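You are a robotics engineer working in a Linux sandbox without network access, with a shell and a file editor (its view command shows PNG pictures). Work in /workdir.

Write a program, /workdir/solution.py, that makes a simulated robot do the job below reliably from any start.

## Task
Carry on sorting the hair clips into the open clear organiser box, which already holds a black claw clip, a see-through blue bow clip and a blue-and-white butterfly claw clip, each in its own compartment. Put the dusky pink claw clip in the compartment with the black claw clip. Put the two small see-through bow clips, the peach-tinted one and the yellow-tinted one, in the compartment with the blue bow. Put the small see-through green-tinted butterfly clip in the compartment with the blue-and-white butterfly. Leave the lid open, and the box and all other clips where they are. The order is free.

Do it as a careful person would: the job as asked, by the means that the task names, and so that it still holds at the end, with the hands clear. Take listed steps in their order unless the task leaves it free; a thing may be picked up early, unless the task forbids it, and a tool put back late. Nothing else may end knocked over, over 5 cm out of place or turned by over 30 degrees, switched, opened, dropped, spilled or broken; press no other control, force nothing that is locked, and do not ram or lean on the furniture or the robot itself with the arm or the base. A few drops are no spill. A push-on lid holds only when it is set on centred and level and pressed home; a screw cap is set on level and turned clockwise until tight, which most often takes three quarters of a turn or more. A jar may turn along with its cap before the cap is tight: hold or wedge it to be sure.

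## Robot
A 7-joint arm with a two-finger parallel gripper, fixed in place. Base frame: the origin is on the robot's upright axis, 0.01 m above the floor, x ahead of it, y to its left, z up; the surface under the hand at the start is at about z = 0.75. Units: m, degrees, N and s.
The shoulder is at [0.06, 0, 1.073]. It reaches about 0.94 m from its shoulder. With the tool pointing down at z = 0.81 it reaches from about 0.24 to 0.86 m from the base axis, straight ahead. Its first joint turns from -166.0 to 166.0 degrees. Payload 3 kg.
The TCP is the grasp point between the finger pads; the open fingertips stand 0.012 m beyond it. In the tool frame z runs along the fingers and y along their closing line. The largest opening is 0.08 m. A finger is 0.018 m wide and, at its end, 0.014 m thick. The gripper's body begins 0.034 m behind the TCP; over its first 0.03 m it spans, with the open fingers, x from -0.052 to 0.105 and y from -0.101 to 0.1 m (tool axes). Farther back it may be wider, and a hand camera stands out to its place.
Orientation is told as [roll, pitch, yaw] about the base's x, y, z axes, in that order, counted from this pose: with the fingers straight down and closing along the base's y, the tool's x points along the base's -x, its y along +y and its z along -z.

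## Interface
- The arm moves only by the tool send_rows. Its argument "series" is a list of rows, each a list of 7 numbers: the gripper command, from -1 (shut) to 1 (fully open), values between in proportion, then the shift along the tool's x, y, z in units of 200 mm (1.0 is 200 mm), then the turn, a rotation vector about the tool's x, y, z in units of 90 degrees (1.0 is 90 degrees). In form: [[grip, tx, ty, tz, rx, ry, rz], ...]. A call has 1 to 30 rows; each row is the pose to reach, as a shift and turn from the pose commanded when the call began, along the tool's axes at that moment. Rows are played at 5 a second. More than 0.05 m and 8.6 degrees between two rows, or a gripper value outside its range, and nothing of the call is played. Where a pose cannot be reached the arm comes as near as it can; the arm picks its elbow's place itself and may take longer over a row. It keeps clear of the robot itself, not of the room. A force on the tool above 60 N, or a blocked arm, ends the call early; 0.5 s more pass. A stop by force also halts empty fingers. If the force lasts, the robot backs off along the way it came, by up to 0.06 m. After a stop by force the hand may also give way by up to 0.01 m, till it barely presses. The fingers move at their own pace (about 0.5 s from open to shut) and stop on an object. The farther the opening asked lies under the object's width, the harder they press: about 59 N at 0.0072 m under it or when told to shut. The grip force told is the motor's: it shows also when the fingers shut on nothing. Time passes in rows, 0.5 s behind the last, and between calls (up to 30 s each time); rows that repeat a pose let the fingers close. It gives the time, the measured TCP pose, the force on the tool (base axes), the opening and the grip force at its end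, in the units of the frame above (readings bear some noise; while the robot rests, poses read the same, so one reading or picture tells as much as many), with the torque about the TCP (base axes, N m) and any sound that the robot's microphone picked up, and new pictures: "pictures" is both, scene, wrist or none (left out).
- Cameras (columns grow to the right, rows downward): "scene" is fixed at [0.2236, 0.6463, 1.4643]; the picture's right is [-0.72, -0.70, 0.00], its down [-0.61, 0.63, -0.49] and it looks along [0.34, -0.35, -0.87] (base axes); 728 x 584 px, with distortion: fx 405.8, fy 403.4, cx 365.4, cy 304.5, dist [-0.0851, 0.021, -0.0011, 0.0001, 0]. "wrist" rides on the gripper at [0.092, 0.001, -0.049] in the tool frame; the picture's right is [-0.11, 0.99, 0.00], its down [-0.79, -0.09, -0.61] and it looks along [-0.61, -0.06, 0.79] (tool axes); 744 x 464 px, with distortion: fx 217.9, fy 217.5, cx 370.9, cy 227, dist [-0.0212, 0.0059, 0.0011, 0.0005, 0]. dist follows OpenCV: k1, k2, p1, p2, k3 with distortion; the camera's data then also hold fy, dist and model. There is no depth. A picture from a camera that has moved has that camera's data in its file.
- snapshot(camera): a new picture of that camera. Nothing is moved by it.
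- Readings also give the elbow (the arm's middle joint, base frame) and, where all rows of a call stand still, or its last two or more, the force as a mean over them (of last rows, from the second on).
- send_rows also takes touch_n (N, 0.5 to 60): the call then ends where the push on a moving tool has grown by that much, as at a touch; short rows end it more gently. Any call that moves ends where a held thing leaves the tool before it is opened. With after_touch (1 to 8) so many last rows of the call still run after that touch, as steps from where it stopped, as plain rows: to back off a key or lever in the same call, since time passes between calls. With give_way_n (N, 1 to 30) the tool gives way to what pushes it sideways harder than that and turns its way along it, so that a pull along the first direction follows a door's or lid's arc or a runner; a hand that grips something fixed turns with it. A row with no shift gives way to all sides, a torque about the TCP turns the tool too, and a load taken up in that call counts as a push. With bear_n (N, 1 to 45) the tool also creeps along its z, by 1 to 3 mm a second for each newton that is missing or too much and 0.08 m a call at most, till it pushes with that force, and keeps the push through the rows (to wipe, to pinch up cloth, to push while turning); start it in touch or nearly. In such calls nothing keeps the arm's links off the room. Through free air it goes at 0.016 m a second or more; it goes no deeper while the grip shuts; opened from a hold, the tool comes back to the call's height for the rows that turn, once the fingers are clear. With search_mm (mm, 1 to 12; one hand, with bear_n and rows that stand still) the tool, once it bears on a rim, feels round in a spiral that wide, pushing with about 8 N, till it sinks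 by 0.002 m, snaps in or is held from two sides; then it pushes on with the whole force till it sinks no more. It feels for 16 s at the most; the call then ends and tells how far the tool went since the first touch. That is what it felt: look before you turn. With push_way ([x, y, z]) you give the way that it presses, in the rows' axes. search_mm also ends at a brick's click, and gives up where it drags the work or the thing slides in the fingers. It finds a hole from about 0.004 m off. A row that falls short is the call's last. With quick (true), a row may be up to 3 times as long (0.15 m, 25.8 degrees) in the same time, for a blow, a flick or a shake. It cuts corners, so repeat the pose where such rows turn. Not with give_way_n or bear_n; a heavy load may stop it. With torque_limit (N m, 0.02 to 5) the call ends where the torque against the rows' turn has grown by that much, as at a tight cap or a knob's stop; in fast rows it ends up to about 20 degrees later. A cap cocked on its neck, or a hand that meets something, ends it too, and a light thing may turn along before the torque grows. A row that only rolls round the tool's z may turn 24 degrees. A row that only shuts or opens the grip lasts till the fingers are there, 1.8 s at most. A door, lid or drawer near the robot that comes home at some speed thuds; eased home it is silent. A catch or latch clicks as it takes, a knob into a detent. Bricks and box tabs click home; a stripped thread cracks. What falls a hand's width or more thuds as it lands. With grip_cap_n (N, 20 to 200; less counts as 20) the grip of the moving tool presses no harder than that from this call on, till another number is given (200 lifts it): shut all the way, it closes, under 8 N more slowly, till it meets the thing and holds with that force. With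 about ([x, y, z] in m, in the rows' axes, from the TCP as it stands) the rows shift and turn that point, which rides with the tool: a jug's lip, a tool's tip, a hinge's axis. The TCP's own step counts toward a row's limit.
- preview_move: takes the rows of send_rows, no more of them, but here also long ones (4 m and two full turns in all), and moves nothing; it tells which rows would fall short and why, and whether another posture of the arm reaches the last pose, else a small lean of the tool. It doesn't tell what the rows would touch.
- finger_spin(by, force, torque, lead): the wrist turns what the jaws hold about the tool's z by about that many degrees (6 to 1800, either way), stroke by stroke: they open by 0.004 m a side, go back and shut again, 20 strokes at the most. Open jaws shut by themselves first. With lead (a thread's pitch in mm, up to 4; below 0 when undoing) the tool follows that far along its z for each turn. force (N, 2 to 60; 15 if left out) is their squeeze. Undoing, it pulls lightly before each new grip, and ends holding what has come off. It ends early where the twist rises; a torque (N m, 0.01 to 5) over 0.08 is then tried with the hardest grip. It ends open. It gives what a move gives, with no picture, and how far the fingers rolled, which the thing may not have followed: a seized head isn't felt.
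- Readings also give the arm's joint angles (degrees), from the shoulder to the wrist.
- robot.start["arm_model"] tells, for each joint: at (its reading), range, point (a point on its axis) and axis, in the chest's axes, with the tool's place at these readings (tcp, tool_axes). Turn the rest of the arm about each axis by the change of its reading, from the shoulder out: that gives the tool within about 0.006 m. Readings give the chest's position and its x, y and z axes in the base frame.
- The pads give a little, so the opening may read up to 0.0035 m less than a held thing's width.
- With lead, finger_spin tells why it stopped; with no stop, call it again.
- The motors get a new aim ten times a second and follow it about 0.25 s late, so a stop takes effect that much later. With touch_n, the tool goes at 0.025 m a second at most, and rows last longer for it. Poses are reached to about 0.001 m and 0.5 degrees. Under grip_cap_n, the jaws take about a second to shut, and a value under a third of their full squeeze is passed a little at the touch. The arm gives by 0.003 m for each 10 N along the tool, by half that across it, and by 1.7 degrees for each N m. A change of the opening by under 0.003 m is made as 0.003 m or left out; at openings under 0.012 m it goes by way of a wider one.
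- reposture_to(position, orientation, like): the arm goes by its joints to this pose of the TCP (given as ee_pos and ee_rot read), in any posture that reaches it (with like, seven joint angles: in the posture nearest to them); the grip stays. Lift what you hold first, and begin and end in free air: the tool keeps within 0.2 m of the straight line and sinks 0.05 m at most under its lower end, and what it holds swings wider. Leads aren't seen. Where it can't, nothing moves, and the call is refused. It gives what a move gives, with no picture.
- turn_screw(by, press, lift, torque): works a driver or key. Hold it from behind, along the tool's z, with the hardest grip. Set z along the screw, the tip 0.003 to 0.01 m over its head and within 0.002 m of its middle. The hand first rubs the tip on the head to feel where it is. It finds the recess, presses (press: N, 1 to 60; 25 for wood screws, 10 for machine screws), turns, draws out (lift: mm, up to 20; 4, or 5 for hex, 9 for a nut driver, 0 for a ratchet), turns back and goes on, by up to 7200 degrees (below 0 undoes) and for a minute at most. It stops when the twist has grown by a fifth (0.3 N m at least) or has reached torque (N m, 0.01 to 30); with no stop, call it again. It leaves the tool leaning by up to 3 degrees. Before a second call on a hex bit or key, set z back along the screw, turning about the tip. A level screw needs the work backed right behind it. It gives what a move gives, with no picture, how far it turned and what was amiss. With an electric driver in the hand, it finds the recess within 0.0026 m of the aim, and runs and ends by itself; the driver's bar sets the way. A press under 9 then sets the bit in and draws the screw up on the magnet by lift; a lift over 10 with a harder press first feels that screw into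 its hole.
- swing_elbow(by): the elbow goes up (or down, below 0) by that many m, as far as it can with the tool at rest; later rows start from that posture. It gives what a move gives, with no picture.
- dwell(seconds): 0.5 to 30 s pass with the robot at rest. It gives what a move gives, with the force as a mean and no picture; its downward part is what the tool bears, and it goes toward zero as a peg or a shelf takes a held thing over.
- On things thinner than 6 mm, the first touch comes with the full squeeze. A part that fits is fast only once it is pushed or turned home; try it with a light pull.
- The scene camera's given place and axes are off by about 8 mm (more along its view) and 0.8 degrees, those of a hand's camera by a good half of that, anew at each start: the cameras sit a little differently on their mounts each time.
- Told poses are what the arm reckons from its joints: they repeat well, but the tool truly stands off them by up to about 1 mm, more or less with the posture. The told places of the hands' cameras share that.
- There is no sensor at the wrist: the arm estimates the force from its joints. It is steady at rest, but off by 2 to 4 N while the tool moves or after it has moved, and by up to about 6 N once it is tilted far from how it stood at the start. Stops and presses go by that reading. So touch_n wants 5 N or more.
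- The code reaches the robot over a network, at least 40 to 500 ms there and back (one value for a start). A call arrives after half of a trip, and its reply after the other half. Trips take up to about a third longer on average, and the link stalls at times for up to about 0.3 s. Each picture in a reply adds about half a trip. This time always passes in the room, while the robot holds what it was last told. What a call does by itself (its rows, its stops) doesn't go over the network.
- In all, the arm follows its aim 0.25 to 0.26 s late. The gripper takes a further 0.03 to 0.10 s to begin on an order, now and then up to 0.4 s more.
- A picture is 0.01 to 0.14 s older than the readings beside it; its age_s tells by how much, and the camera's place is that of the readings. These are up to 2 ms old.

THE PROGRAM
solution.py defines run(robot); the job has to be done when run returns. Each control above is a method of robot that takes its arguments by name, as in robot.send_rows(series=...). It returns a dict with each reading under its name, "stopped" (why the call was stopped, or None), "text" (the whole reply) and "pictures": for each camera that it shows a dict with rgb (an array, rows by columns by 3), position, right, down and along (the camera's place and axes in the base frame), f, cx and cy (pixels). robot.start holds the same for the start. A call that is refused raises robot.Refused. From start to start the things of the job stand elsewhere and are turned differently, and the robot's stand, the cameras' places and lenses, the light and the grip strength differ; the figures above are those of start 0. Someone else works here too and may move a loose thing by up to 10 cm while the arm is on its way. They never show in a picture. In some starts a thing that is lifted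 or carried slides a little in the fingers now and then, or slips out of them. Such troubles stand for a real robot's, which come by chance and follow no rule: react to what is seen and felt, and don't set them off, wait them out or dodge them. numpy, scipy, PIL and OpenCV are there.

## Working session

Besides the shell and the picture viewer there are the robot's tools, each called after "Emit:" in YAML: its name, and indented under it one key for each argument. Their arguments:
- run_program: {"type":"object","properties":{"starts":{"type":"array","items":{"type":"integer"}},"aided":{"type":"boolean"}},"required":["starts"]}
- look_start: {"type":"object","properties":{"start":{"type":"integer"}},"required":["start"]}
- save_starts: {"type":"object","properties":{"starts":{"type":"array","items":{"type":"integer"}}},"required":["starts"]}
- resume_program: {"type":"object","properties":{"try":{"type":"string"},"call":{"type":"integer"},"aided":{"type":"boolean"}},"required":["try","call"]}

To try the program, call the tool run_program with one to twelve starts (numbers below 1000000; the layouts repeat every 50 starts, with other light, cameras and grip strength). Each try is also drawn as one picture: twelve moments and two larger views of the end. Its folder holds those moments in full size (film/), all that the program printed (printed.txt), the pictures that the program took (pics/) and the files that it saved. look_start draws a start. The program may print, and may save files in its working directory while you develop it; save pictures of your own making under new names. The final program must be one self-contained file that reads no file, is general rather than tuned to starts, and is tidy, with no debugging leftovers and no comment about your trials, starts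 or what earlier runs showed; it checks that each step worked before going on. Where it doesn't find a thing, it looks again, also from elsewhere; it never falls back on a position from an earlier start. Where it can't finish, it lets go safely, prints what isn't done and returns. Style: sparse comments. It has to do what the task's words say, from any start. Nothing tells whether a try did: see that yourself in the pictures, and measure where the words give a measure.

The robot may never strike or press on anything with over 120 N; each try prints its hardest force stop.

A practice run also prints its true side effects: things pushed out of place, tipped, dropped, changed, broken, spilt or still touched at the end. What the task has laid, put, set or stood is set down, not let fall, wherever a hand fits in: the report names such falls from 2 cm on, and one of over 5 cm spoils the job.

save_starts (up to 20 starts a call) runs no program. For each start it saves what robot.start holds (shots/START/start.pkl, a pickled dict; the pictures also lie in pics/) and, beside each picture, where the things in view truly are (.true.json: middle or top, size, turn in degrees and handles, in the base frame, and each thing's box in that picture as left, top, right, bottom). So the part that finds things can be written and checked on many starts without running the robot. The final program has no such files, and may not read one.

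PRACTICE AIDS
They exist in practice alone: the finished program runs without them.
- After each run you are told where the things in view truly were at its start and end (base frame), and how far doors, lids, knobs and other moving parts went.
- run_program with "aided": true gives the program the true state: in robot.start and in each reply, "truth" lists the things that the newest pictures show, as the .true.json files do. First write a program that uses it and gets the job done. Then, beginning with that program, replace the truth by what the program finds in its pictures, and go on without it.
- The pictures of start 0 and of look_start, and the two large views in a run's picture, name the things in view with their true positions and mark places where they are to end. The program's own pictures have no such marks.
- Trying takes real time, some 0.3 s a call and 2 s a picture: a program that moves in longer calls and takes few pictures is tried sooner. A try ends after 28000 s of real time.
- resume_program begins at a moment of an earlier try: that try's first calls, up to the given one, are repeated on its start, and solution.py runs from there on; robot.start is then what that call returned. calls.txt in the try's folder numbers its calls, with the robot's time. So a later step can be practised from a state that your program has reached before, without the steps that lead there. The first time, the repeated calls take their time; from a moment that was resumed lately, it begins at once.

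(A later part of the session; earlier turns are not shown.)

Emit:
run_program:
  starts: [128,107,163,58,114,55,101,118]
  aided: true

```text
start 128: the program ran to its end; ended at 248 s after 153 calls; force stops 0; side effects: none; picture: runs/025_start128/film.png
truly, at the start (base frame, m): pink claw hair clip middle [0.729, 0.166, 0.756], turned -28.0 degrees; organiser box first compartment top [0.824, 0.047, 0.753], turned -104.0 degrees; peach bow hair clip middle [0.59, 0.311, 0.756], turned -133.0 degrees; organiser box third compartment top [0.805, -0.026, 0.753], turned -104.0 degrees; green butterfly hair clip middle [0.493, 0.111, 0.756], turned -96.0 degrees; organiser box fifth compartment top [0.786, -0.099, 0.753], turned -104.0 degrees; yellow bow hair clip middle [0.817, 0.335, 0.756], turned -73.0 degrees
truly, at the end (base frame, m): pink claw hair clip middle [0.815, 0.047, 0.759], turned -18.0 degrees; organiser box first compartment top [0.823, 0.047, 0.753], turned -104.0 degrees; peach bow hair clip middle [0.806, -0.02, 0.759], turned 174.0 degrees; organiser box third compartment top [0.805, -0.026, 0.753], turned -104.0 degrees; organiser box fifth compartment top [0.786, -0.099, 0.753], turned -104.0 degrees; yellow bow hair clip middle [0.774, -0.024, 0.759], turned -23.0 degrees; pink claw hair clip jaw middle [0.815, 0.049, 0.773], turned to -0.0 degrees (shut 0.0, open 52.0); black claw hair clip jaw middle [0.849, 0.04, 0.767], turned to -0.0 degrees (shut 0.0, open 52.0); black claw hair clip middle [0.847, 0.041, 0.758], turned -103.0 degrees; blue bow hair clip middle [0.823, -0.029, 0.766], turned -112.0 degrees; clear organiser box middle [0.797, -0.043, 0.777], turned -104.0 degrees; yellow bow hair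 clip jaw middle [0.776, -0.02, 0.755], turned to -0.0 degrees (shut 0.0, open 24.0); yellow box handle middle [0.877, -0.064, 0.781], turned to 0.4 degrees (shut 0.0, open 90.0); organiser box lid middle [0.901, -0.07, 0.781], turned to 194.0 degrees (shut 0.0, open 194.0); blue butterfly claw hair clip jaw middle [0.801, -0.103, 0.776], turned to -0.0 degrees (shut 0.0, open 52.0); blue butterfly claw hair clip middle [0.801, -0.103, 0.763], turned -124.0 degrees
truly, parts that move: pink claw hair clip jaw turns from 0 (shut) to 52 (open) degrees: -0 at the start, -0 to -0 on the way, -0 at the end; black flat hair clip jaw turns from 0 (shut) to 26 (open) degrees: -0 at the start, -0 to -0 on the way, -0 at the end; black claw hair clip jaw turns from 0 (shut) to 52 (open) degrees: -0 at the start, -0 to -0 on the way, -0 at the end; blue star hair clip jaw turns from 0 (shut) to 24 (open) degrees: -0 at the start, -0 to -0 on the way, -0 at the end; pink bear hair clip jaw turns from 0 (shut) to 24 (open) degrees: -0 at the start, -0 to -0 on the way, -0 at the end; blue butterfly claw hair clip jaw turns from 0 (shut) to 52 (open) degrees: -0 at the start, -0 to -0 on the way, -0 at the end; yellow box handle turns from 0 (shut) to 90 (open) degrees: 0.3 at the start, 0.3 to 0.4 on the way, 0.4 at the end; organiser box lid turns from 0 (shut) to 194 (open) degrees: 194 at the start, 194 to 194 on the way, 194 at the end

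start 107: the program ran to its end; ended at 252 s after 155 calls; force stops 0; side effects: none; picture: runs/025_start107/film.png
truly, at the start (base frame, m): pink claw hair clip middle [0.622, 0.243, 0.774], turned -24.0 degrees; organiser box first compartment top [0.703, 0.153, 0.771], turned -65.0 degrees; peach bow hair clip middle [0.53, 0.243, 0.774], turned 23.0 degrees; organiser box third compartment top [0.735, 0.085, 0.771], turned -65.0 degrees; green butterfly hair clip middle [0.713, 0.458, 0.774], turned 156.0 degrees; organiser box fifth compartment top [0.766, 0.017, 0.771], turned -65.0 degrees; yellow bow hair clip middle [0.662, 0.365, 0.774], turned -15.0 degrees; silver bow hair clip middle [0.509, -0.059, 0.775], turned -67.0 degrees; cream spotted bow hair clip middle [0.521, -0.015, 0.777], turned 3.0 degrees; white plush rabbit middle [0.581, -0.174, 0.785]; pink bear hair clip middle [0.545, 0.018, 0.776], turned -85.0 degrees; long pale pink hair clip middle [0.567, 0.0, 0.774], turned 4.0 degrees; blue flat hair clip middle [0.597, -0.069, 0.769], turned 166.0 degrees; pink flat hair clip jaw middle [0.609, -0.064, 0.78], turned to -0.0 degrees (shut 0.0, open 26.0); blue flat hair clip jaw middle [0.605, -0.071, 0.773], turned to -0.0 degrees (shut 0.0, open 26.0); pink flat hair clip middle [0.604, -0.06, 0.774], turned 144.0 degrees
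truly, at the end (base frame, m): pink claw hair clip middle [0.695, 0.148, 0.777], turned 26.0 degrees; organiser box first compartment top [0.703, 0.153, 0.771], turned -65.0 degrees; peach bow hair clip middle [0.725, 0.081, 0.777], turned 5.0 degrees; organiser box third compartment top [0.734, 0.085, 0.771], turned -65.0 degrees; organiser box fifth compartment top [0.766, 0.017, 0.771], turned -65.0 degrees; yellow bow hair clip middle [0.731, 0.09, 0.792], turned 24.0 degrees; pink claw hair clip jaw middle [0.693, 0.15, 0.791], turned to -0.0 degrees (shut 0.0, open 52.0); black claw hair clip jaw middle [0.727, 0.165, 0.785], turned to -0.0 degrees (shut 0.0, open 52.0); yellow bow hair clip jaw middle [0.734, 0.09, 0.787], turned to -0.0 degrees (shut 0.0, open 24.0); black claw hair clip middle [0.725, 0.164, 0.776], turned -64.0 degrees; blue bow hair clip middle [0.75, 0.094, 0.784], turned -74.0 degrees; clear organiser box middle [0.739, 0.067, 0.795], turned -65.0 degrees; yellow box handle middle [0.815, 0.101, 0.799], turned to 0.3 degrees (shut 0.0, open 90.0); organiser box lid middle [0.837, 0.112, 0.799], turned to 194.0 degrees (shut 0.0, open 194.0); blue butterfly claw hair clip jaw middle [0.78, 0.023, 0.794], turned to -0.0 degrees (shut 0.0, open 52.0); black flat hair clip jaw middle [0.592, 0.05, 0.779], turned to -0.0 degrees (shut 0.0, open 26.0)
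truly, parts that move: pink flat hair clip jaw turns from 0 (shut) to 26 (open) degrees: -0 at the start, -0 to -0 on the way, -0 at the end; blue flat hair clip jaw turns from 0 (shut) to 26 (open) degrees: -0 at the start, -0 to -0 on the way, -0 at the end; black claw hair clip jaw turns from 0 (shut) to 52 (open) degrees: -0 at the start, -0 to -0 on the way, -0 at the end; pink claw hair clip jaw turns from 0 (shut) to 52 (open) degrees: -0 at the start, -0 to -0 on the way, -0 at the end; black flat hair clip jaw turns from 0 (shut) to 26 (open) degrees: -0 at the start, -0 to -0 on the way, -0 at the end; yellow box handle turns from 0 (shut) to 90 (open) degrees: 0.3 at the start, 0.3 to 0.3 on the way, 0.3 at the end; blue butterfly claw hair clip jaw turns from 0 (shut) to 52 (open) degrees: -0 at the start, -0 to -0 on the way, -0 at the end; organiser box lid turns from 0 (shut) to 194 (open) degrees: 194 at the start, 194 to 194 on the way, 194 at the end

start 163: the program ran to its end; ended at 383 s after 205 calls; force stops 0; side effects: green butterfly hair clip was let fall 3 cm into its place; picture: runs/025_start163/film.png
truly, at the start (base frame, m): pink claw hair clip middle [0.614, 0.496, 0.774], turned -18.0 degrees; organiser box first compartment top [0.73, 0.409, 0.771], turned -77.0 degrees; peach bow hair clip middle [0.63, 0.612, 0.774], turned -61.0 degrees; organiser box third compartment top [0.747, 0.336, 0.771], turned -77.0 degrees; green butterfly hair clip middle [0.492, 0.427, 0.774], turned -12.0 degrees; organiser box fifth compartment top [0.764, 0.263, 0.771], turned -77.0 degrees; yellow bow hair clip middle [0.623, 0.711, 0.774], turned 55.0 degrees
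truly, at the end (base frame, m): pink claw hair clip middle [0.72, 0.404, 0.777], turned 9.0 degrees; organiser box first compartment top [0.728, 0.409, 0.771], turned -76.0 degrees; peach bow hair clip middle [0.742, 0.33, 0.779], turned 35.0 degrees; organiser box third compartment top [0.746, 0.336, 0.771], turned -76.0 degrees; green butterfly hair clip middle [0.751, 0.268, 0.785], turned 105.0 degrees; organiser box fifth compartment top [0.764, 0.263, 0.771], turned -76.0 degrees; yellow bow hair clip middle [0.732, 0.341, 0.781], turned 14.0 degrees; pink claw hair clip jaw middle [0.719, 0.407, 0.791], turned to -0.0 degrees (shut 0.0, open 52.0); black claw hair clip jaw middle [0.754, 0.415, 0.785], turned to -0.0 degrees (shut 0.0, open 52.0); black claw hair clip middle [0.752, 0.415, 0.776], turned -76.0 degrees; blue bow hair clip middle [0.763, 0.342, 0.784], turned -80.0 degrees; clear organiser box middle [0.747, 0.317, 0.795], turned -76.0 degrees; yellow bow hair clip jaw middle [0.734, 0.338, 0.776], turned to -0.0 degrees (shut 0.0, open 24.0); blue bow hair clip jaw middle [0.765, 0.345, 0.778], turned to -0.0 degrees (shut 0.0, open 24.0); yellow box handle middle [0.828, 0.337, 0.799], turned to 0.3 degrees (shut 0.0, open 90.0); organiser box lid middle [0.852, 0.343, 0.799], turned to 194.0 degrees (shut 0.0, open 194.0)
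truly, parts that move: pink plush hair clip jaw turns from 0 (shut) to 24 (open) degrees: -0 at the start, -0 to -0 on the way, -0 at the end; pink flat hair clip jaw turns from 0 (shut) to 26 (open) degrees: -0 at the start, -0 to -0 on the way, -0 at the end; frosted flat hair clip jaw turns from 0 (shut) to 26 (open) degrees: -0 at the start, -0 to -0 on the way, -0 at the end; blue flat hair clip jaw turns from 0 (shut) to 26 (open) degrees: -0 at the start, -0 to -0 on the way, -0 at the end; blue butterfly claw hair clip jaw turns from 0 (shut) to 52 (open) degrees: -0 at the start, -0 to -0 on the way, -0 at the end; yellow box handle turns from 0 (shut) to 90 (open) degrees: 0.3 at the start, 0.3 to 0.3 on the way, 0.3 at the end; organiser box lid turns from 0 (shut) to 194 (open) degrees: 194 at the start, 194 to 194 on the way, 194 at the end; black claw hair clip jaw turns from 0 (shut) to 52 (open) degrees: -0 at the start, -0 to -0 on the way, -0 at the end

start 58: the program ran to its end; ended at 275 s after 147 calls; force stops 0; side effects: none; picture: runs/025_start58/film.png
truly, at the start (base frame, m): pink claw hair clip middle [0.683, 0.168, 0.76], turned -22.0 degrees; organiser box first compartment top [0.764, 0.059, 0.757], turned -88.0 degrees; peach bow hair clip middle [0.487, 0.12, 0.76], turned 167.0 degrees; organiser box third compartment top [0.766, -0.016, 0.757], turned -88.0 degrees; green butterfly hair clip middle [0.674, 0.295, 0.76], turned -20.0 degrees; organiser box fifth compartment top [0.768, -0.091, 0.757], turned -88.0 degrees; yellow bow hair clip middle [0.75, 0.187, 0.76], turned 58.0 degrees; clear shell hair clip middle [0.618, 0.237, 0.761], turned -47.0 degrees; pink claw hair clip jaw middle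 [0.683, 0.17, 0.774], turned to -0.0 degrees (shut 0.0, open 52.0); black flat hair clip jaw middle [0.613, 0.006, 0.759], turned to -0.0 degrees (shut 0.0, open 26.0); pink bear hair clip middle [0.557, -0.03, 0.762], turned -91.0 degrees; blue star hair clip middle [0.59, -0.024, 0.76], turned -101.0 degrees; black flat hair clip middle [0.618, -0.001, 0.755], turned -57.0 degrees; cream spotted bow hair clip middle [0.527, -0.056, 0.763], turned -9.0 degrees; cream spotted bow hair clip jaw middle [0.524, -0.053, 0.756], turned to -0.0 degrees (shut 0.0, open 24.0)
truly, at the end (base frame, m): pink claw hair clip middle [0.755, 0.057, 0.763], turned -6.0 degrees; organiser box first compartment top [0.763, 0.059, 0.757], turned -88.0 degrees; peach bow hair clip middle [0.76, -0.019, 0.763], turned -109.0 degrees; organiser box third compartment top [0.766, -0.016, 0.757], turned -88.0 degrees; green butterfly hair clip middle [0.746, -0.089, 0.764], turned -30.0 degrees; organiser box fifth compartment top [0.768, -0.091, 0.757], turned -88.0 degrees; yellow bow hair clip middle [0.737, -0.011, 0.765], turned -3.0 degrees; pink claw hair clip jaw middle [0.755, 0.059, 0.777], turned to -0.0 degrees (shut 0.0, open 52.0); black claw hair clip jaw middle [0.791, 0.06, 0.771], turned to -0.0 degrees (shut 0.0, open 52.0); black claw hair clip middle [0.789, 0.06, 0.762], turned -89.0 degrees; blue bow hair clip middle [0.785, -0.014, 0.769], turned -96.0 degrees; clear organiser box middle [0.763, -0.035, 0.781], turned -88.0 degrees; yellow bow hair clip jaw middle [0.736, -0.014, 0.759], turned to -0.0 degrees (shut 0.0, open 24.0); yellow box handle middle [0.846, -0.032, 0.785], turned to 0.3 degrees (shut 0.0, open 90.0); organiser box lid middle [0.87, -0.032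, 0.785], turned to 194.0 degrees (shut 0.0, open 194.0); frosted flat hair clip jaw middle [0.664, -0.007, 0.759], turned to -0.0 degrees (shut 0.0, open 26.0)
truly, parts that move: pink claw hair clip jaw turns from 0 (shut) to 52 (open) degrees: -0 at the start, -0 to -0 on the way, -0 at the end; black flat hair clip jaw turns from 0 (shut) to 26 (open) degrees: -0 at the start, -0 to -0 on the way, -0 at the end; cream spotted bow hair clip jaw turns from 0 (shut) to 24 (open) degrees: -0 at the start, -0 to -0 on the way, -0 at the end; black claw hair clip jaw turns from 0 (shut) to 52 (open) degrees: -0 at the start, -0 to -0 on the way, -0 at the end; frosted flat hair clip jaw turns from 0 (shut) to 26 (open) degrees: -0 at the start, -0 to -0 on the way, -0 at the end; blue butterfly claw hair clip jaw turns from 0 (shut) to 52 (open) degrees: -0 at the start, -0 to -0 on the way, -0 at the end; yellow box handle turns from 0 (shut) to 90 (open) degrees: 0.3 at the start, 0.3 to 0.3 on the way, 0.3 at the end; organiser box lid turns from 0 (shut) to 194 (open) degrees: 194 at the start, 194 to 194 on the way, 194 at the end

start 114: the program ran to its end; ended at 353 s after 180 calls; force stops 0; side effects: none; picture: runs/025_start114/film.png
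truly, at the start (base frame, m): pink claw hair clip middle [0.644, 0.373, 0.759], turned -34.0 degrees; organiser box first compartment top [0.769, 0.288, 0.756], turned -96.0 degrees; peach bow hair clip middle [0.591, 0.363, 0.759], turned -90.0 degrees; organiser box third compartment top [0.762, 0.213, 0.756], turned -96.0 degrees; green butterfly hair clip middle [0.611, 0.541, 0.759], turned 53.0 degrees; organiser box fifth compartment top [0.755, 0.139, 0.756], turned -96.0 degrees; yellow bow hair clip middle [0.693, 0.591, 0.759], turned 46.0 degrees; silver bow hair clip middle [0.53, 0.101, 0.76], turned -83.0 degrees; cream spotted bow hair clip middle [0.527, 0.142, 0.762], turned -1.0 degrees; white plush rabbit middle [0.577, -0.02, 0.77]; pink bear hair clip middle [0.553, 0.174, 0.761], turned -89.0 degrees; long pale pink hair clip middle [0.574, 0.154, 0.759], turned 1.0 degrees; pink flat hair clip jaw middle [0.615, 0.071, 0.765], turned to -0.0 degrees (shut 0.0, open 26.0); pink flat hair clip middle [0.609, 0.075, 0.759], turned 149.0 degrees; lilac flower hair clip middle [0.603, 0.153, 0.766], turned 12.0 degrees; blue flat hair clip jaw middle [0.611, 0.064, 0.758], turned to -0.0 degrees (shut 0.0, open 26.0)
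truly, at the end (base frame, m): pink claw hair clip middle [0.76, 0.287, 0.762], turned -11.0 degrees; organiser box first compartment top [0.769, 0.288, 0.756], turned -96.0 degrees; peach bow hair clip middle [0.756, 0.212, 0.762], turned -134.0 degrees; organiser box third compartment top [0.762, 0.213, 0.756], turned -96.0 degrees; yellow bow hair clip middle [0.743, 0.221, 0.768], turned -23.0 degrees; pink claw hair clip jaw middle [0.76, 0.289, 0.776], turned to -0.0 degrees (shut 0.0, open 52.0); black claw hair clip jaw middle [0.796, 0.285, 0.77], turned to -0.0 degrees (shut 0.0, open 52.0); black claw hair clip middle [0.794, 0.286, 0.761], turned -94.0 degrees; blue bow hair clip middle [0.78, 0.213, 0.769], turned -104.0 degrees; yellow bow hair clip jaw middle [0.744, 0.217, 0.764], turned to -0.0 degrees (shut 0.0, open 24.0); clear organiser box middle [0.757, 0.195, 0.78], turned -96.0 degrees; yellow box handle middle [0.839, 0.187, 0.784], turned to 0.4 degrees (shut 0.0, open 90.0); organiser box lid middle [0.864, 0.185, 0.784], turned to 194.0 degrees (shut 0.0, open 194.0); blue butterfly claw hair clip jaw middle [0.77, 0.137, 0.779], turned to -0.0 degrees (shut 0.0, open 52.0); blue butterfly claw hair clip middle [0.769, 0.136, 0.766], turned -115.0 degrees; frosted flat hair clip jaw middle [0.646, 0.162, 0.758], turned to -0.0 degrees (shut 0.0, open 26.0)
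truly, parts that move: pink flat hair clip jaw turns from 0 (shut) to 26 (open) degrees: -0 at the start, -0 to -0 on the way, -0 at the end; blue flat hair clip jaw turns from 0 (shut) to 26 (open) degrees: -0 at the start, -0 to -0 on the way, -0 at the end; frosted flat hair clip jaw turns from 0 (shut) to 26 (open) degrees: -0 at the start, -0 to -0 on the way, -0 at the end; black flat hair clip jaw turns from 0 (shut) to 26 (open) degrees: -0 at the start, -0 to -0 on the way, -0 at the end; blue butterfly claw hair clip jaw turns from 0 (shut) to 52 (open) degrees: -0 at the start, -0 to -0 on the way, -0 at the end; yellow box handle turns from 0 (shut) to 90 (open) degrees: 0.3 at the start, 0.3 to 0.4 on the way, 0.4 at the end; organiser box lid turns from 0 (shut) to 194 (open) degrees: 194 at the start, 194 to 194 on the way, 194 at the end; black claw hair clip jaw turns from 0 (shut) to 52 (open) degrees: -0 at the start, -0 to -0 on the way, -0 at the end

start 55: the program ran to its end; ended at 290 s after 178 calls; force stops 0; side effects: green butterfly hair clip was let fall 2 cm into its place; picture: runs/025_start55/film.png
truly, at the start (base frame, m): pink claw hair clip middle [0.635, 0.38, 0.771], turned -9.0 degrees; organiser box first compartment top [0.71, 0.307, 0.768], turned -81.0 degrees; peach bow hair clip middle [0.47, 0.425, 0.771], turned -74.0 degrees; organiser box third compartment top [0.723, 0.233, 0.768], turned -81.0 degrees; green butterfly hair clip middle [0.499, 0.213, 0.771], turned 1.0 degrees; organiser box fifth compartment top [0.735, 0.159, 0.768], turned -81.0 degrees; yellow bow hair clip middle [0.664, 0.637, 0.771], turned -167.0 degrees; pink bear hair clip middle [0.545, 0.178, 0.772],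 turned -85.0 degrees; cream spotted bow hair clip middle [0.52, 0.145, 0.774], turned 5.0 degrees; cream spotted bow hair clip jaw middle [0.517, 0.147, 0.767], turned to -0.0 degrees (shut 0.0, open 24.0); black flat hair clip jaw middle [0.587, 0.206, 0.78], turned to -0.0 degrees (shut 0.0, open 26.0); blue star hair clip middle [0.58, 0.188, 0.771], turned -95.0 degrees; black flat hair clip middle [0.592, 0.202, 0.775], turned -33.0 degrees; long pale pink hair clip middle [0.566, 0.16, 0.771], turned 5.0 degrees; silver bow hair clip middle [0.498, 0.074, 0.772], turned -82.0 degrees; lilac flower hair clip middle [0.595, 0.162, 0.778], turned 16.0 degrees
truly, at the end (base frame, m): pink claw hair clip middle [0.702, 0.304, 0.774], turned 3.0 degrees; organiser box first compartment top [0.71, 0.307, 0.768], turned -81.0 degrees; peach bow hair clip middle [0.711, 0.234, 0.774], turned -143.0 degrees; organiser box third compartment top [0.722, 0.233, 0.768], turned -81.0 degrees; green butterfly hair clip middle [0.708, 0.162, 0.774], turned 7.0 degrees; organiser box fifth compartment top [0.734, 0.159, 0.768], turned -81.0 degrees; yellow bow hair clip middle [0.714, 0.229, 0.785], turned 175.0 degrees; pink claw hair clip jaw middle [0.702, 0.307, 0.787], turned to -0.0 degrees (shut 0.0, open 52.0); black claw hair clip jaw middle [0.737, 0.312, 0.782], turned to -0.0 degrees (shut 0.0, open 52.0); black claw hair clip middle [0.734, 0.311, 0.773], turned -80.0 degrees; blue bow hair clip middle [0.741, 0.238, 0.78], turned -87.0 degrees; clear organiser box middle [0.722, 0.214, 0.792], turned -81.0 degrees; yellow box handle middle [0.803, 0.227, 0.796], turned to 0.4 degrees (shut 0.0, open 90.0); organiser box lid middle [0.828, 0.231, 0.796], turned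 to 194.0 degrees (shut 0.0, open 194.0); blue butterfly claw hair clip jaw middle [0.749, 0.161, 0.791], turned to -0.0 degrees (shut 0.0, open 52.0); frosted flat hair clip jaw middle [0.622, 0.211, 0.77], turned to -0.0 degrees (shut 0.0, open 26.0)
truly, parts that move: cream spotted bow hair clip jaw turns from 0 (shut) to 24 (open) degrees: -0 at the start, -0 to -0 on the way, -0 at the end; black flat hair clip jaw turns from 0 (shut) to 26 (open) degrees: -0 at the start, -0 to -0 on the way, -0 at the end; blue butterfly claw hair clip jaw turns from 0 (shut) to 52 (open) degrees: -0 at the start, -0 to -0 on the way, -0 at the end; pink flat hair clip jaw turns from 0 (shut) to 26 (open) degrees: -0 at the start, -0 to -0 on the way, -0 at the end; frosted flat hair clip jaw turns from 0 (shut) to 26 (open) degrees: -0 at the start, -0 to -0 on the way, -0 at the end; blue flat hair clip jaw turns from 0 (shut) to 26 (open) degrees: -0 at the start, -0 to -0 on the way, -0 at the end; yellow box handle turns from 0 (shut) to 90 (open) degrees: 0.3 at the start, 0.3 to 0.4 on the way, 0.4 at the end; organiser box lid turns from 0 (shut) to 194 (open) degrees: 194 at the start, 194 to 194 on the way, 194 at the end

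start 101: the program ran to its end; ended at 229 s after 140 calls; force stops 0; side effects: none; picture: runs/025_start101/film.png
truly, at the start (base frame, m): pink claw hair clip middle [0.665, 0.307, 0.767], turned -18.0 degrees; organiser box first compartment top [0.78, 0.216, 0.764], turned -101.0 degrees; peach bow hair clip middle [0.475, 0.373, 0.768], turned -5.0 degrees; organiser box third compartment top [0.767, 0.142, 0.764], turned -101.0 degrees; green butterfly hair clip middle [0.624, 0.462, 0.768], turned -116.0 degrees; organiser box fifth compartment top [0.753, 0.068, 0.764], turned -101.0 degrees; yellow bow hair clip middle [0.505, 0.237, 0.768], turned -149.0 degrees; silver bow hair clip middle [0.471, 0.054, 0.768], turned -20.0 degrees; cream spotted bow hair clip middle [0.524, 0.079, 0.77], turned -5.0 degrees; pink bear hair clip middle [0.552, 0.11, 0.769], turned -92.0 degrees; white plush rabbit middle [0.565, -0.086, 0.778]; long pale pink hair clip middle [0.572, 0.089, 0.767], turned -2.0 degrees; lilac flower hair clip middle [0.601, 0.086, 0.774], turned 9.0 degrees; blue star hair clip middle [0.588, 0.114, 0.768], turned -103.0 degrees; pink flat hair clip jaw middle [0.626, 0.012, 0.773], turned to -0.0 degrees (shut 0.0, open 26.0); pink flat hair clip middle [0.619, 0.011, 0.768], turned -176.0 degrees
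truly, at the end (base frame, m): pink claw hair clip middle [0.77, 0.216, 0.77], turned -15.0 degrees; organiser box first compartment top [0.78, 0.216, 0.764], turned -101.0 degrees; peach bow hair clip middle [0.753, 0.14, 0.772], turned 3.0 degrees; organiser box third compartment top [0.766, 0.142, 0.764], turned -101.0 degrees; green butterfly hair clip middle [0.731, 0.073, 0.769], turned -31.0 degrees; organiser box fifth compartment top [0.753, 0.068, 0.764], turned -101.0 degrees; yellow bow hair clip middle [0.76, 0.154, 0.777], turned 152.0 degrees; pink claw hair clip jaw middle [0.77, 0.219, 0.784], turned to -0.0 degrees (shut 0.0, open 52.0); black claw hair clip jaw middle [0.806, 0.211, 0.779], turned to -0.0 degrees (shut 0.0, open 52.0); black claw hair clip middle [0.804, 0.211, 0.77], turned -99.0 degrees; yellow bow hair clip jaw middle [0.757, 0.149, 0.778], turned to -0.0 degrees (shut 0.0, open 24.0); blue bow hair clip middle [0.785, 0.14, 0.777], turned -108.0 degrees; clear organiser box middle [0.76, 0.124, 0.789], turned -101.0 degrees; yellow box handle middle [0.841, 0.109, 0.792], turned to 0.4 degrees (shut 0.0, open 90.0); organiser box lid middle [0.865, 0.105, 0.793], turned to 194.0 degrees (shut 0.0, open 194.0); blue butterfly claw hair clip jaw middle [0.767, 0.065, 0.788], turned to -0.0 degrees (shut 0.0, open 52.0)
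truly, parts that move: pink flat hair clip jaw turns from 0 (shut) to 26 (open) degrees: -0 at the start, -0 to -0 on the way, -0 at the end; black flat hair clip jaw turns from 0 (shut) to 26 (open) degrees: -0 at the start, -0 to -0 on the way, -0 at the end; frosted flat hair clip jaw turns from 0 (shut) to 26 (open) degrees: -0 at the start, -0 to -0 on the way, -0 at the end; blue butterfly claw hair clip jaw turns from 0 (shut) to 52 (open) degrees: -0 at the start, -0 to -0 on the way, -0 at the end; blue star hair clip jaw turns from 0 (shut) to 24 (open) degrees: -0 at the start, -0 to -0 on the way, -0 at the end; yellow box handle turns from 0 (shut) to 90 (open) degrees: 0.3 at the start, 0.3 to 0.4 on the way, 0.4 at the end; organiser box lid turns from 0 (shut) to 194 (open) degrees: 194 at the start, 194 to 194 on the way, 194 at the end; black claw hair clip jaw turns from 0 (shut) to 52 (open) degrees: -0 at the start, -0 to -0 on the way, -0 at the end

start 118: the program ran to its end; ended at 289 s after 166 calls; force stops 0; side effects: none; picture: runs/025_start118/film.png
truly, at the start (base frame, m): pink claw hair clip middle [0.545, 0.578, 0.774], turned 10.0 degrees; organiser box first compartment top [0.662, 0.516, 0.77], turned -38.0 degrees; peach bow hair clip middle [0.556, 0.323, 0.774], turned 154.0 degrees; organiser box third compartment top [0.721, 0.47, 0.77], turned -38.0 degrees; green butterfly hair clip middle [0.457, 0.744, 0.774], turned 124.0 degrees; organiser box fifth compartment top [0.78, 0.423, 0.77], turned -38.0 degrees; yellow bow hair clip middle [0.338, 0.559, 0.774], turned 64.0 degrees; clear shell hair clip middle [0.462, 0.526, 0.774], turned -37.0 degrees; pink claw hair clip jaw middle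 [0.544, 0.581, 0.787], turned to -0.0 degrees (shut 0.0, open 52.0); frosted flat hair clip jaw middle [0.6, 0.42, 0.773], turned to -0.0 degrees (shut 0.0, open 26.0); pink bear hair clip middle [0.61, 0.335, 0.775], turned -45.0 degrees; black flat hair clip jaw middle [0.624, 0.394, 0.777], turned to -0.0 degrees (shut 0.0, open 26.0); black flat hair clip middle [0.631, 0.392, 0.773], turned -3.0 degrees; blue star hair clip middle [0.631, 0.365, 0.774], turned -56.0 degrees; blue star hair clip jaw middle [0.629, 0.364, 0.769], turned to -0.0 degrees (shut 0.0, open 24.0); cream spotted bow hair clip middle [0.612, 0.294, 0.776], turned 43.0 degrees
truly, at the end (base frame, m): pink claw hair clip middle [0.657, 0.505, 0.782], turned 50.0 degrees; organiser box first compartment top [0.661, 0.512, 0.77], turned -40.0 degrees; peach bow hair clip middle [0.713, 0.456, 0.777], turned -96.0 degrees; organiser box third compartment top [0.718, 0.463, 0.77], turned -40.0 degrees; green butterfly hair clip middle [0.766, 0.401, 0.777], turned -126.0 degrees; organiser box fifth compartment top [0.775, 0.414, 0.77], turned -40.0 degrees; yellow bow hair clip middle [0.702, 0.465, 0.784], turned 54.0 degrees; pink claw hair clip jaw middle [0.65, 0.503, 0.794], turned to -0.0 degrees (shut 0.0, open 52.0); black claw hair clip jaw middle [0.677, 0.53, 0.785], turned to -0.0 degrees (shut 0.0, open 52.0); black claw hair clip middle [0.675, 0.529, 0.776], turned -43.0 degrees; yellow bow hair clip jaw middle [0.707, 0.462, 0.784], turned to -0.0 degrees (shut 0.0, open 24.0); blue bow hair clip middle [0.729, 0.479, 0.783], turned -50.0 degrees; clear organiser box middle [0.73, 0.448, 0.795], turned -40.0 degrees; yellow box handle middle [0.784, 0.511, 0.799], turned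 to 0.3 degrees (shut 0.0, open 90.0); organiser box lid middle [0.8, 0.53, 0.799], turned to 194.0 degrees (shut 0.0, open 194.0); frosted flat hair clip jaw middle [0.6, 0.42, 0.773], turned to -0.0 degrees (shut 0.0, open 26.0)
truly, parts that move: pink claw hair clip jaw turns from 0 (shut) to 52 (open) degrees: -0 at the start, -0 to -0 on the way, -0 at the end; frosted flat hair clip jaw turns from 0 (shut) to 26 (open) degrees: -0 at the start, -0 to -0 on the way, -0 at the end; black flat hair clip jaw turns from 0 (shut) to 26 (open) degrees: -0 at the start, -0 to -0 on the way, -0 at the end; blue star hair clip jaw turns from 0 (shut) to 24 (open) degrees: -0 at the start, -0 to -0 on the way, -0 at the end; cream spotted bow hair clip jaw turns from 0 (shut) to 24 (open) degrees: -0 at the start, -0 to -0 on the way, -0 at the end; pink flat hair clip jaw turns from 0 (shut) to 26 (open) degrees: -0 at the start, -0 to -0 on the way, -0 at the end; pink plush hair clip jaw turns from 0 (shut) to 24 (open) degrees: -0 at the start, -0 to -0 on the way, -0 at the end; silver bow hair clip jaw turns from 0 (shut) to 24 (open) degrees: -0 at the start, -0 to -0 on the way, -0 at the end
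```

```bash
cd /workdir && ls src dev runs | head -150 && cat build.sh
```

```text
dev:
base0.py
cal.pkl
collect.py
ex1.py
ex10.py
ex11.py
ex2.py
ex3.py
ex4.py
ex5.py
ex6.py
ex7.py
ex8.py
ex9.py
lib.py
m.png
m2.pkl
m2.png
m2.py
m2s.py
m2t.py
m2u.py
means.pkl
s.sh
src_v1
src_v2
summ.py
t1.py
t10.py
t11.py
t12.py
t13.py
t14.py
t15.py
t16.py
t17.py
t18.py
t19.py
t2.py
t20.py
t21.py
t22.py
t23.py
t24.py
t25.py
t26.py
t27.py
t28.py
t29.py
t3.py
t30.py
t31.py
t32.py
t33.py
t34.py
t35.py
t36.py
t37.py
t38.py
t4.py
t5.py
t6.py
t7.py
t8.py
t9.py
tail.py
u.py

runs:
003_start0
004_start1
004_start12
004_start4
004_start7
005_start0
006_start0
007_start10
008_start3
009_start10
009_start3
009_start6
010_start10
010_start3
011_start13
011_start19
012_start0
012_start12
012_start14
012_start15
012_start18
012_start21
012_start22
012_start25
012_start26
012_start28
012_start4
012_start7
013_start12
013_start13
013_start3
014_start53
014_start60
014_start62
015_start0
015_start13
015_start22
015_start60
015_start62
016_start0
016_start13
016_start22
016_start60
016_start62
017_start101
017_start104
017_start107
017_start114
017_start115
017_start117
017_start118
017_start121
017_start124
017_start125
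017_start128
017_start129
018_start104
018_start107
018_start60
018_start62
019_start104
019_start115
019_start60
020_start104
020_start115
020_start60
021_start104
021_start117
021_start129
022_start104
022_start124
022_start129
023_start101
023_start107
023_start114
023_start118
023_start121
023_start125
023_start128
023_start52
#!/bin/bash
# ./build.sh dev [extra.py] | final
cd /workdir
if [ "$1" = final ]; then cat src/*.py | grep -v '^ *trace(' > solution.py; else cat src/*.py dev/tail.py $2 > solution.py; fi
python3 -c "import solution" && wc -l solution.py; date
```

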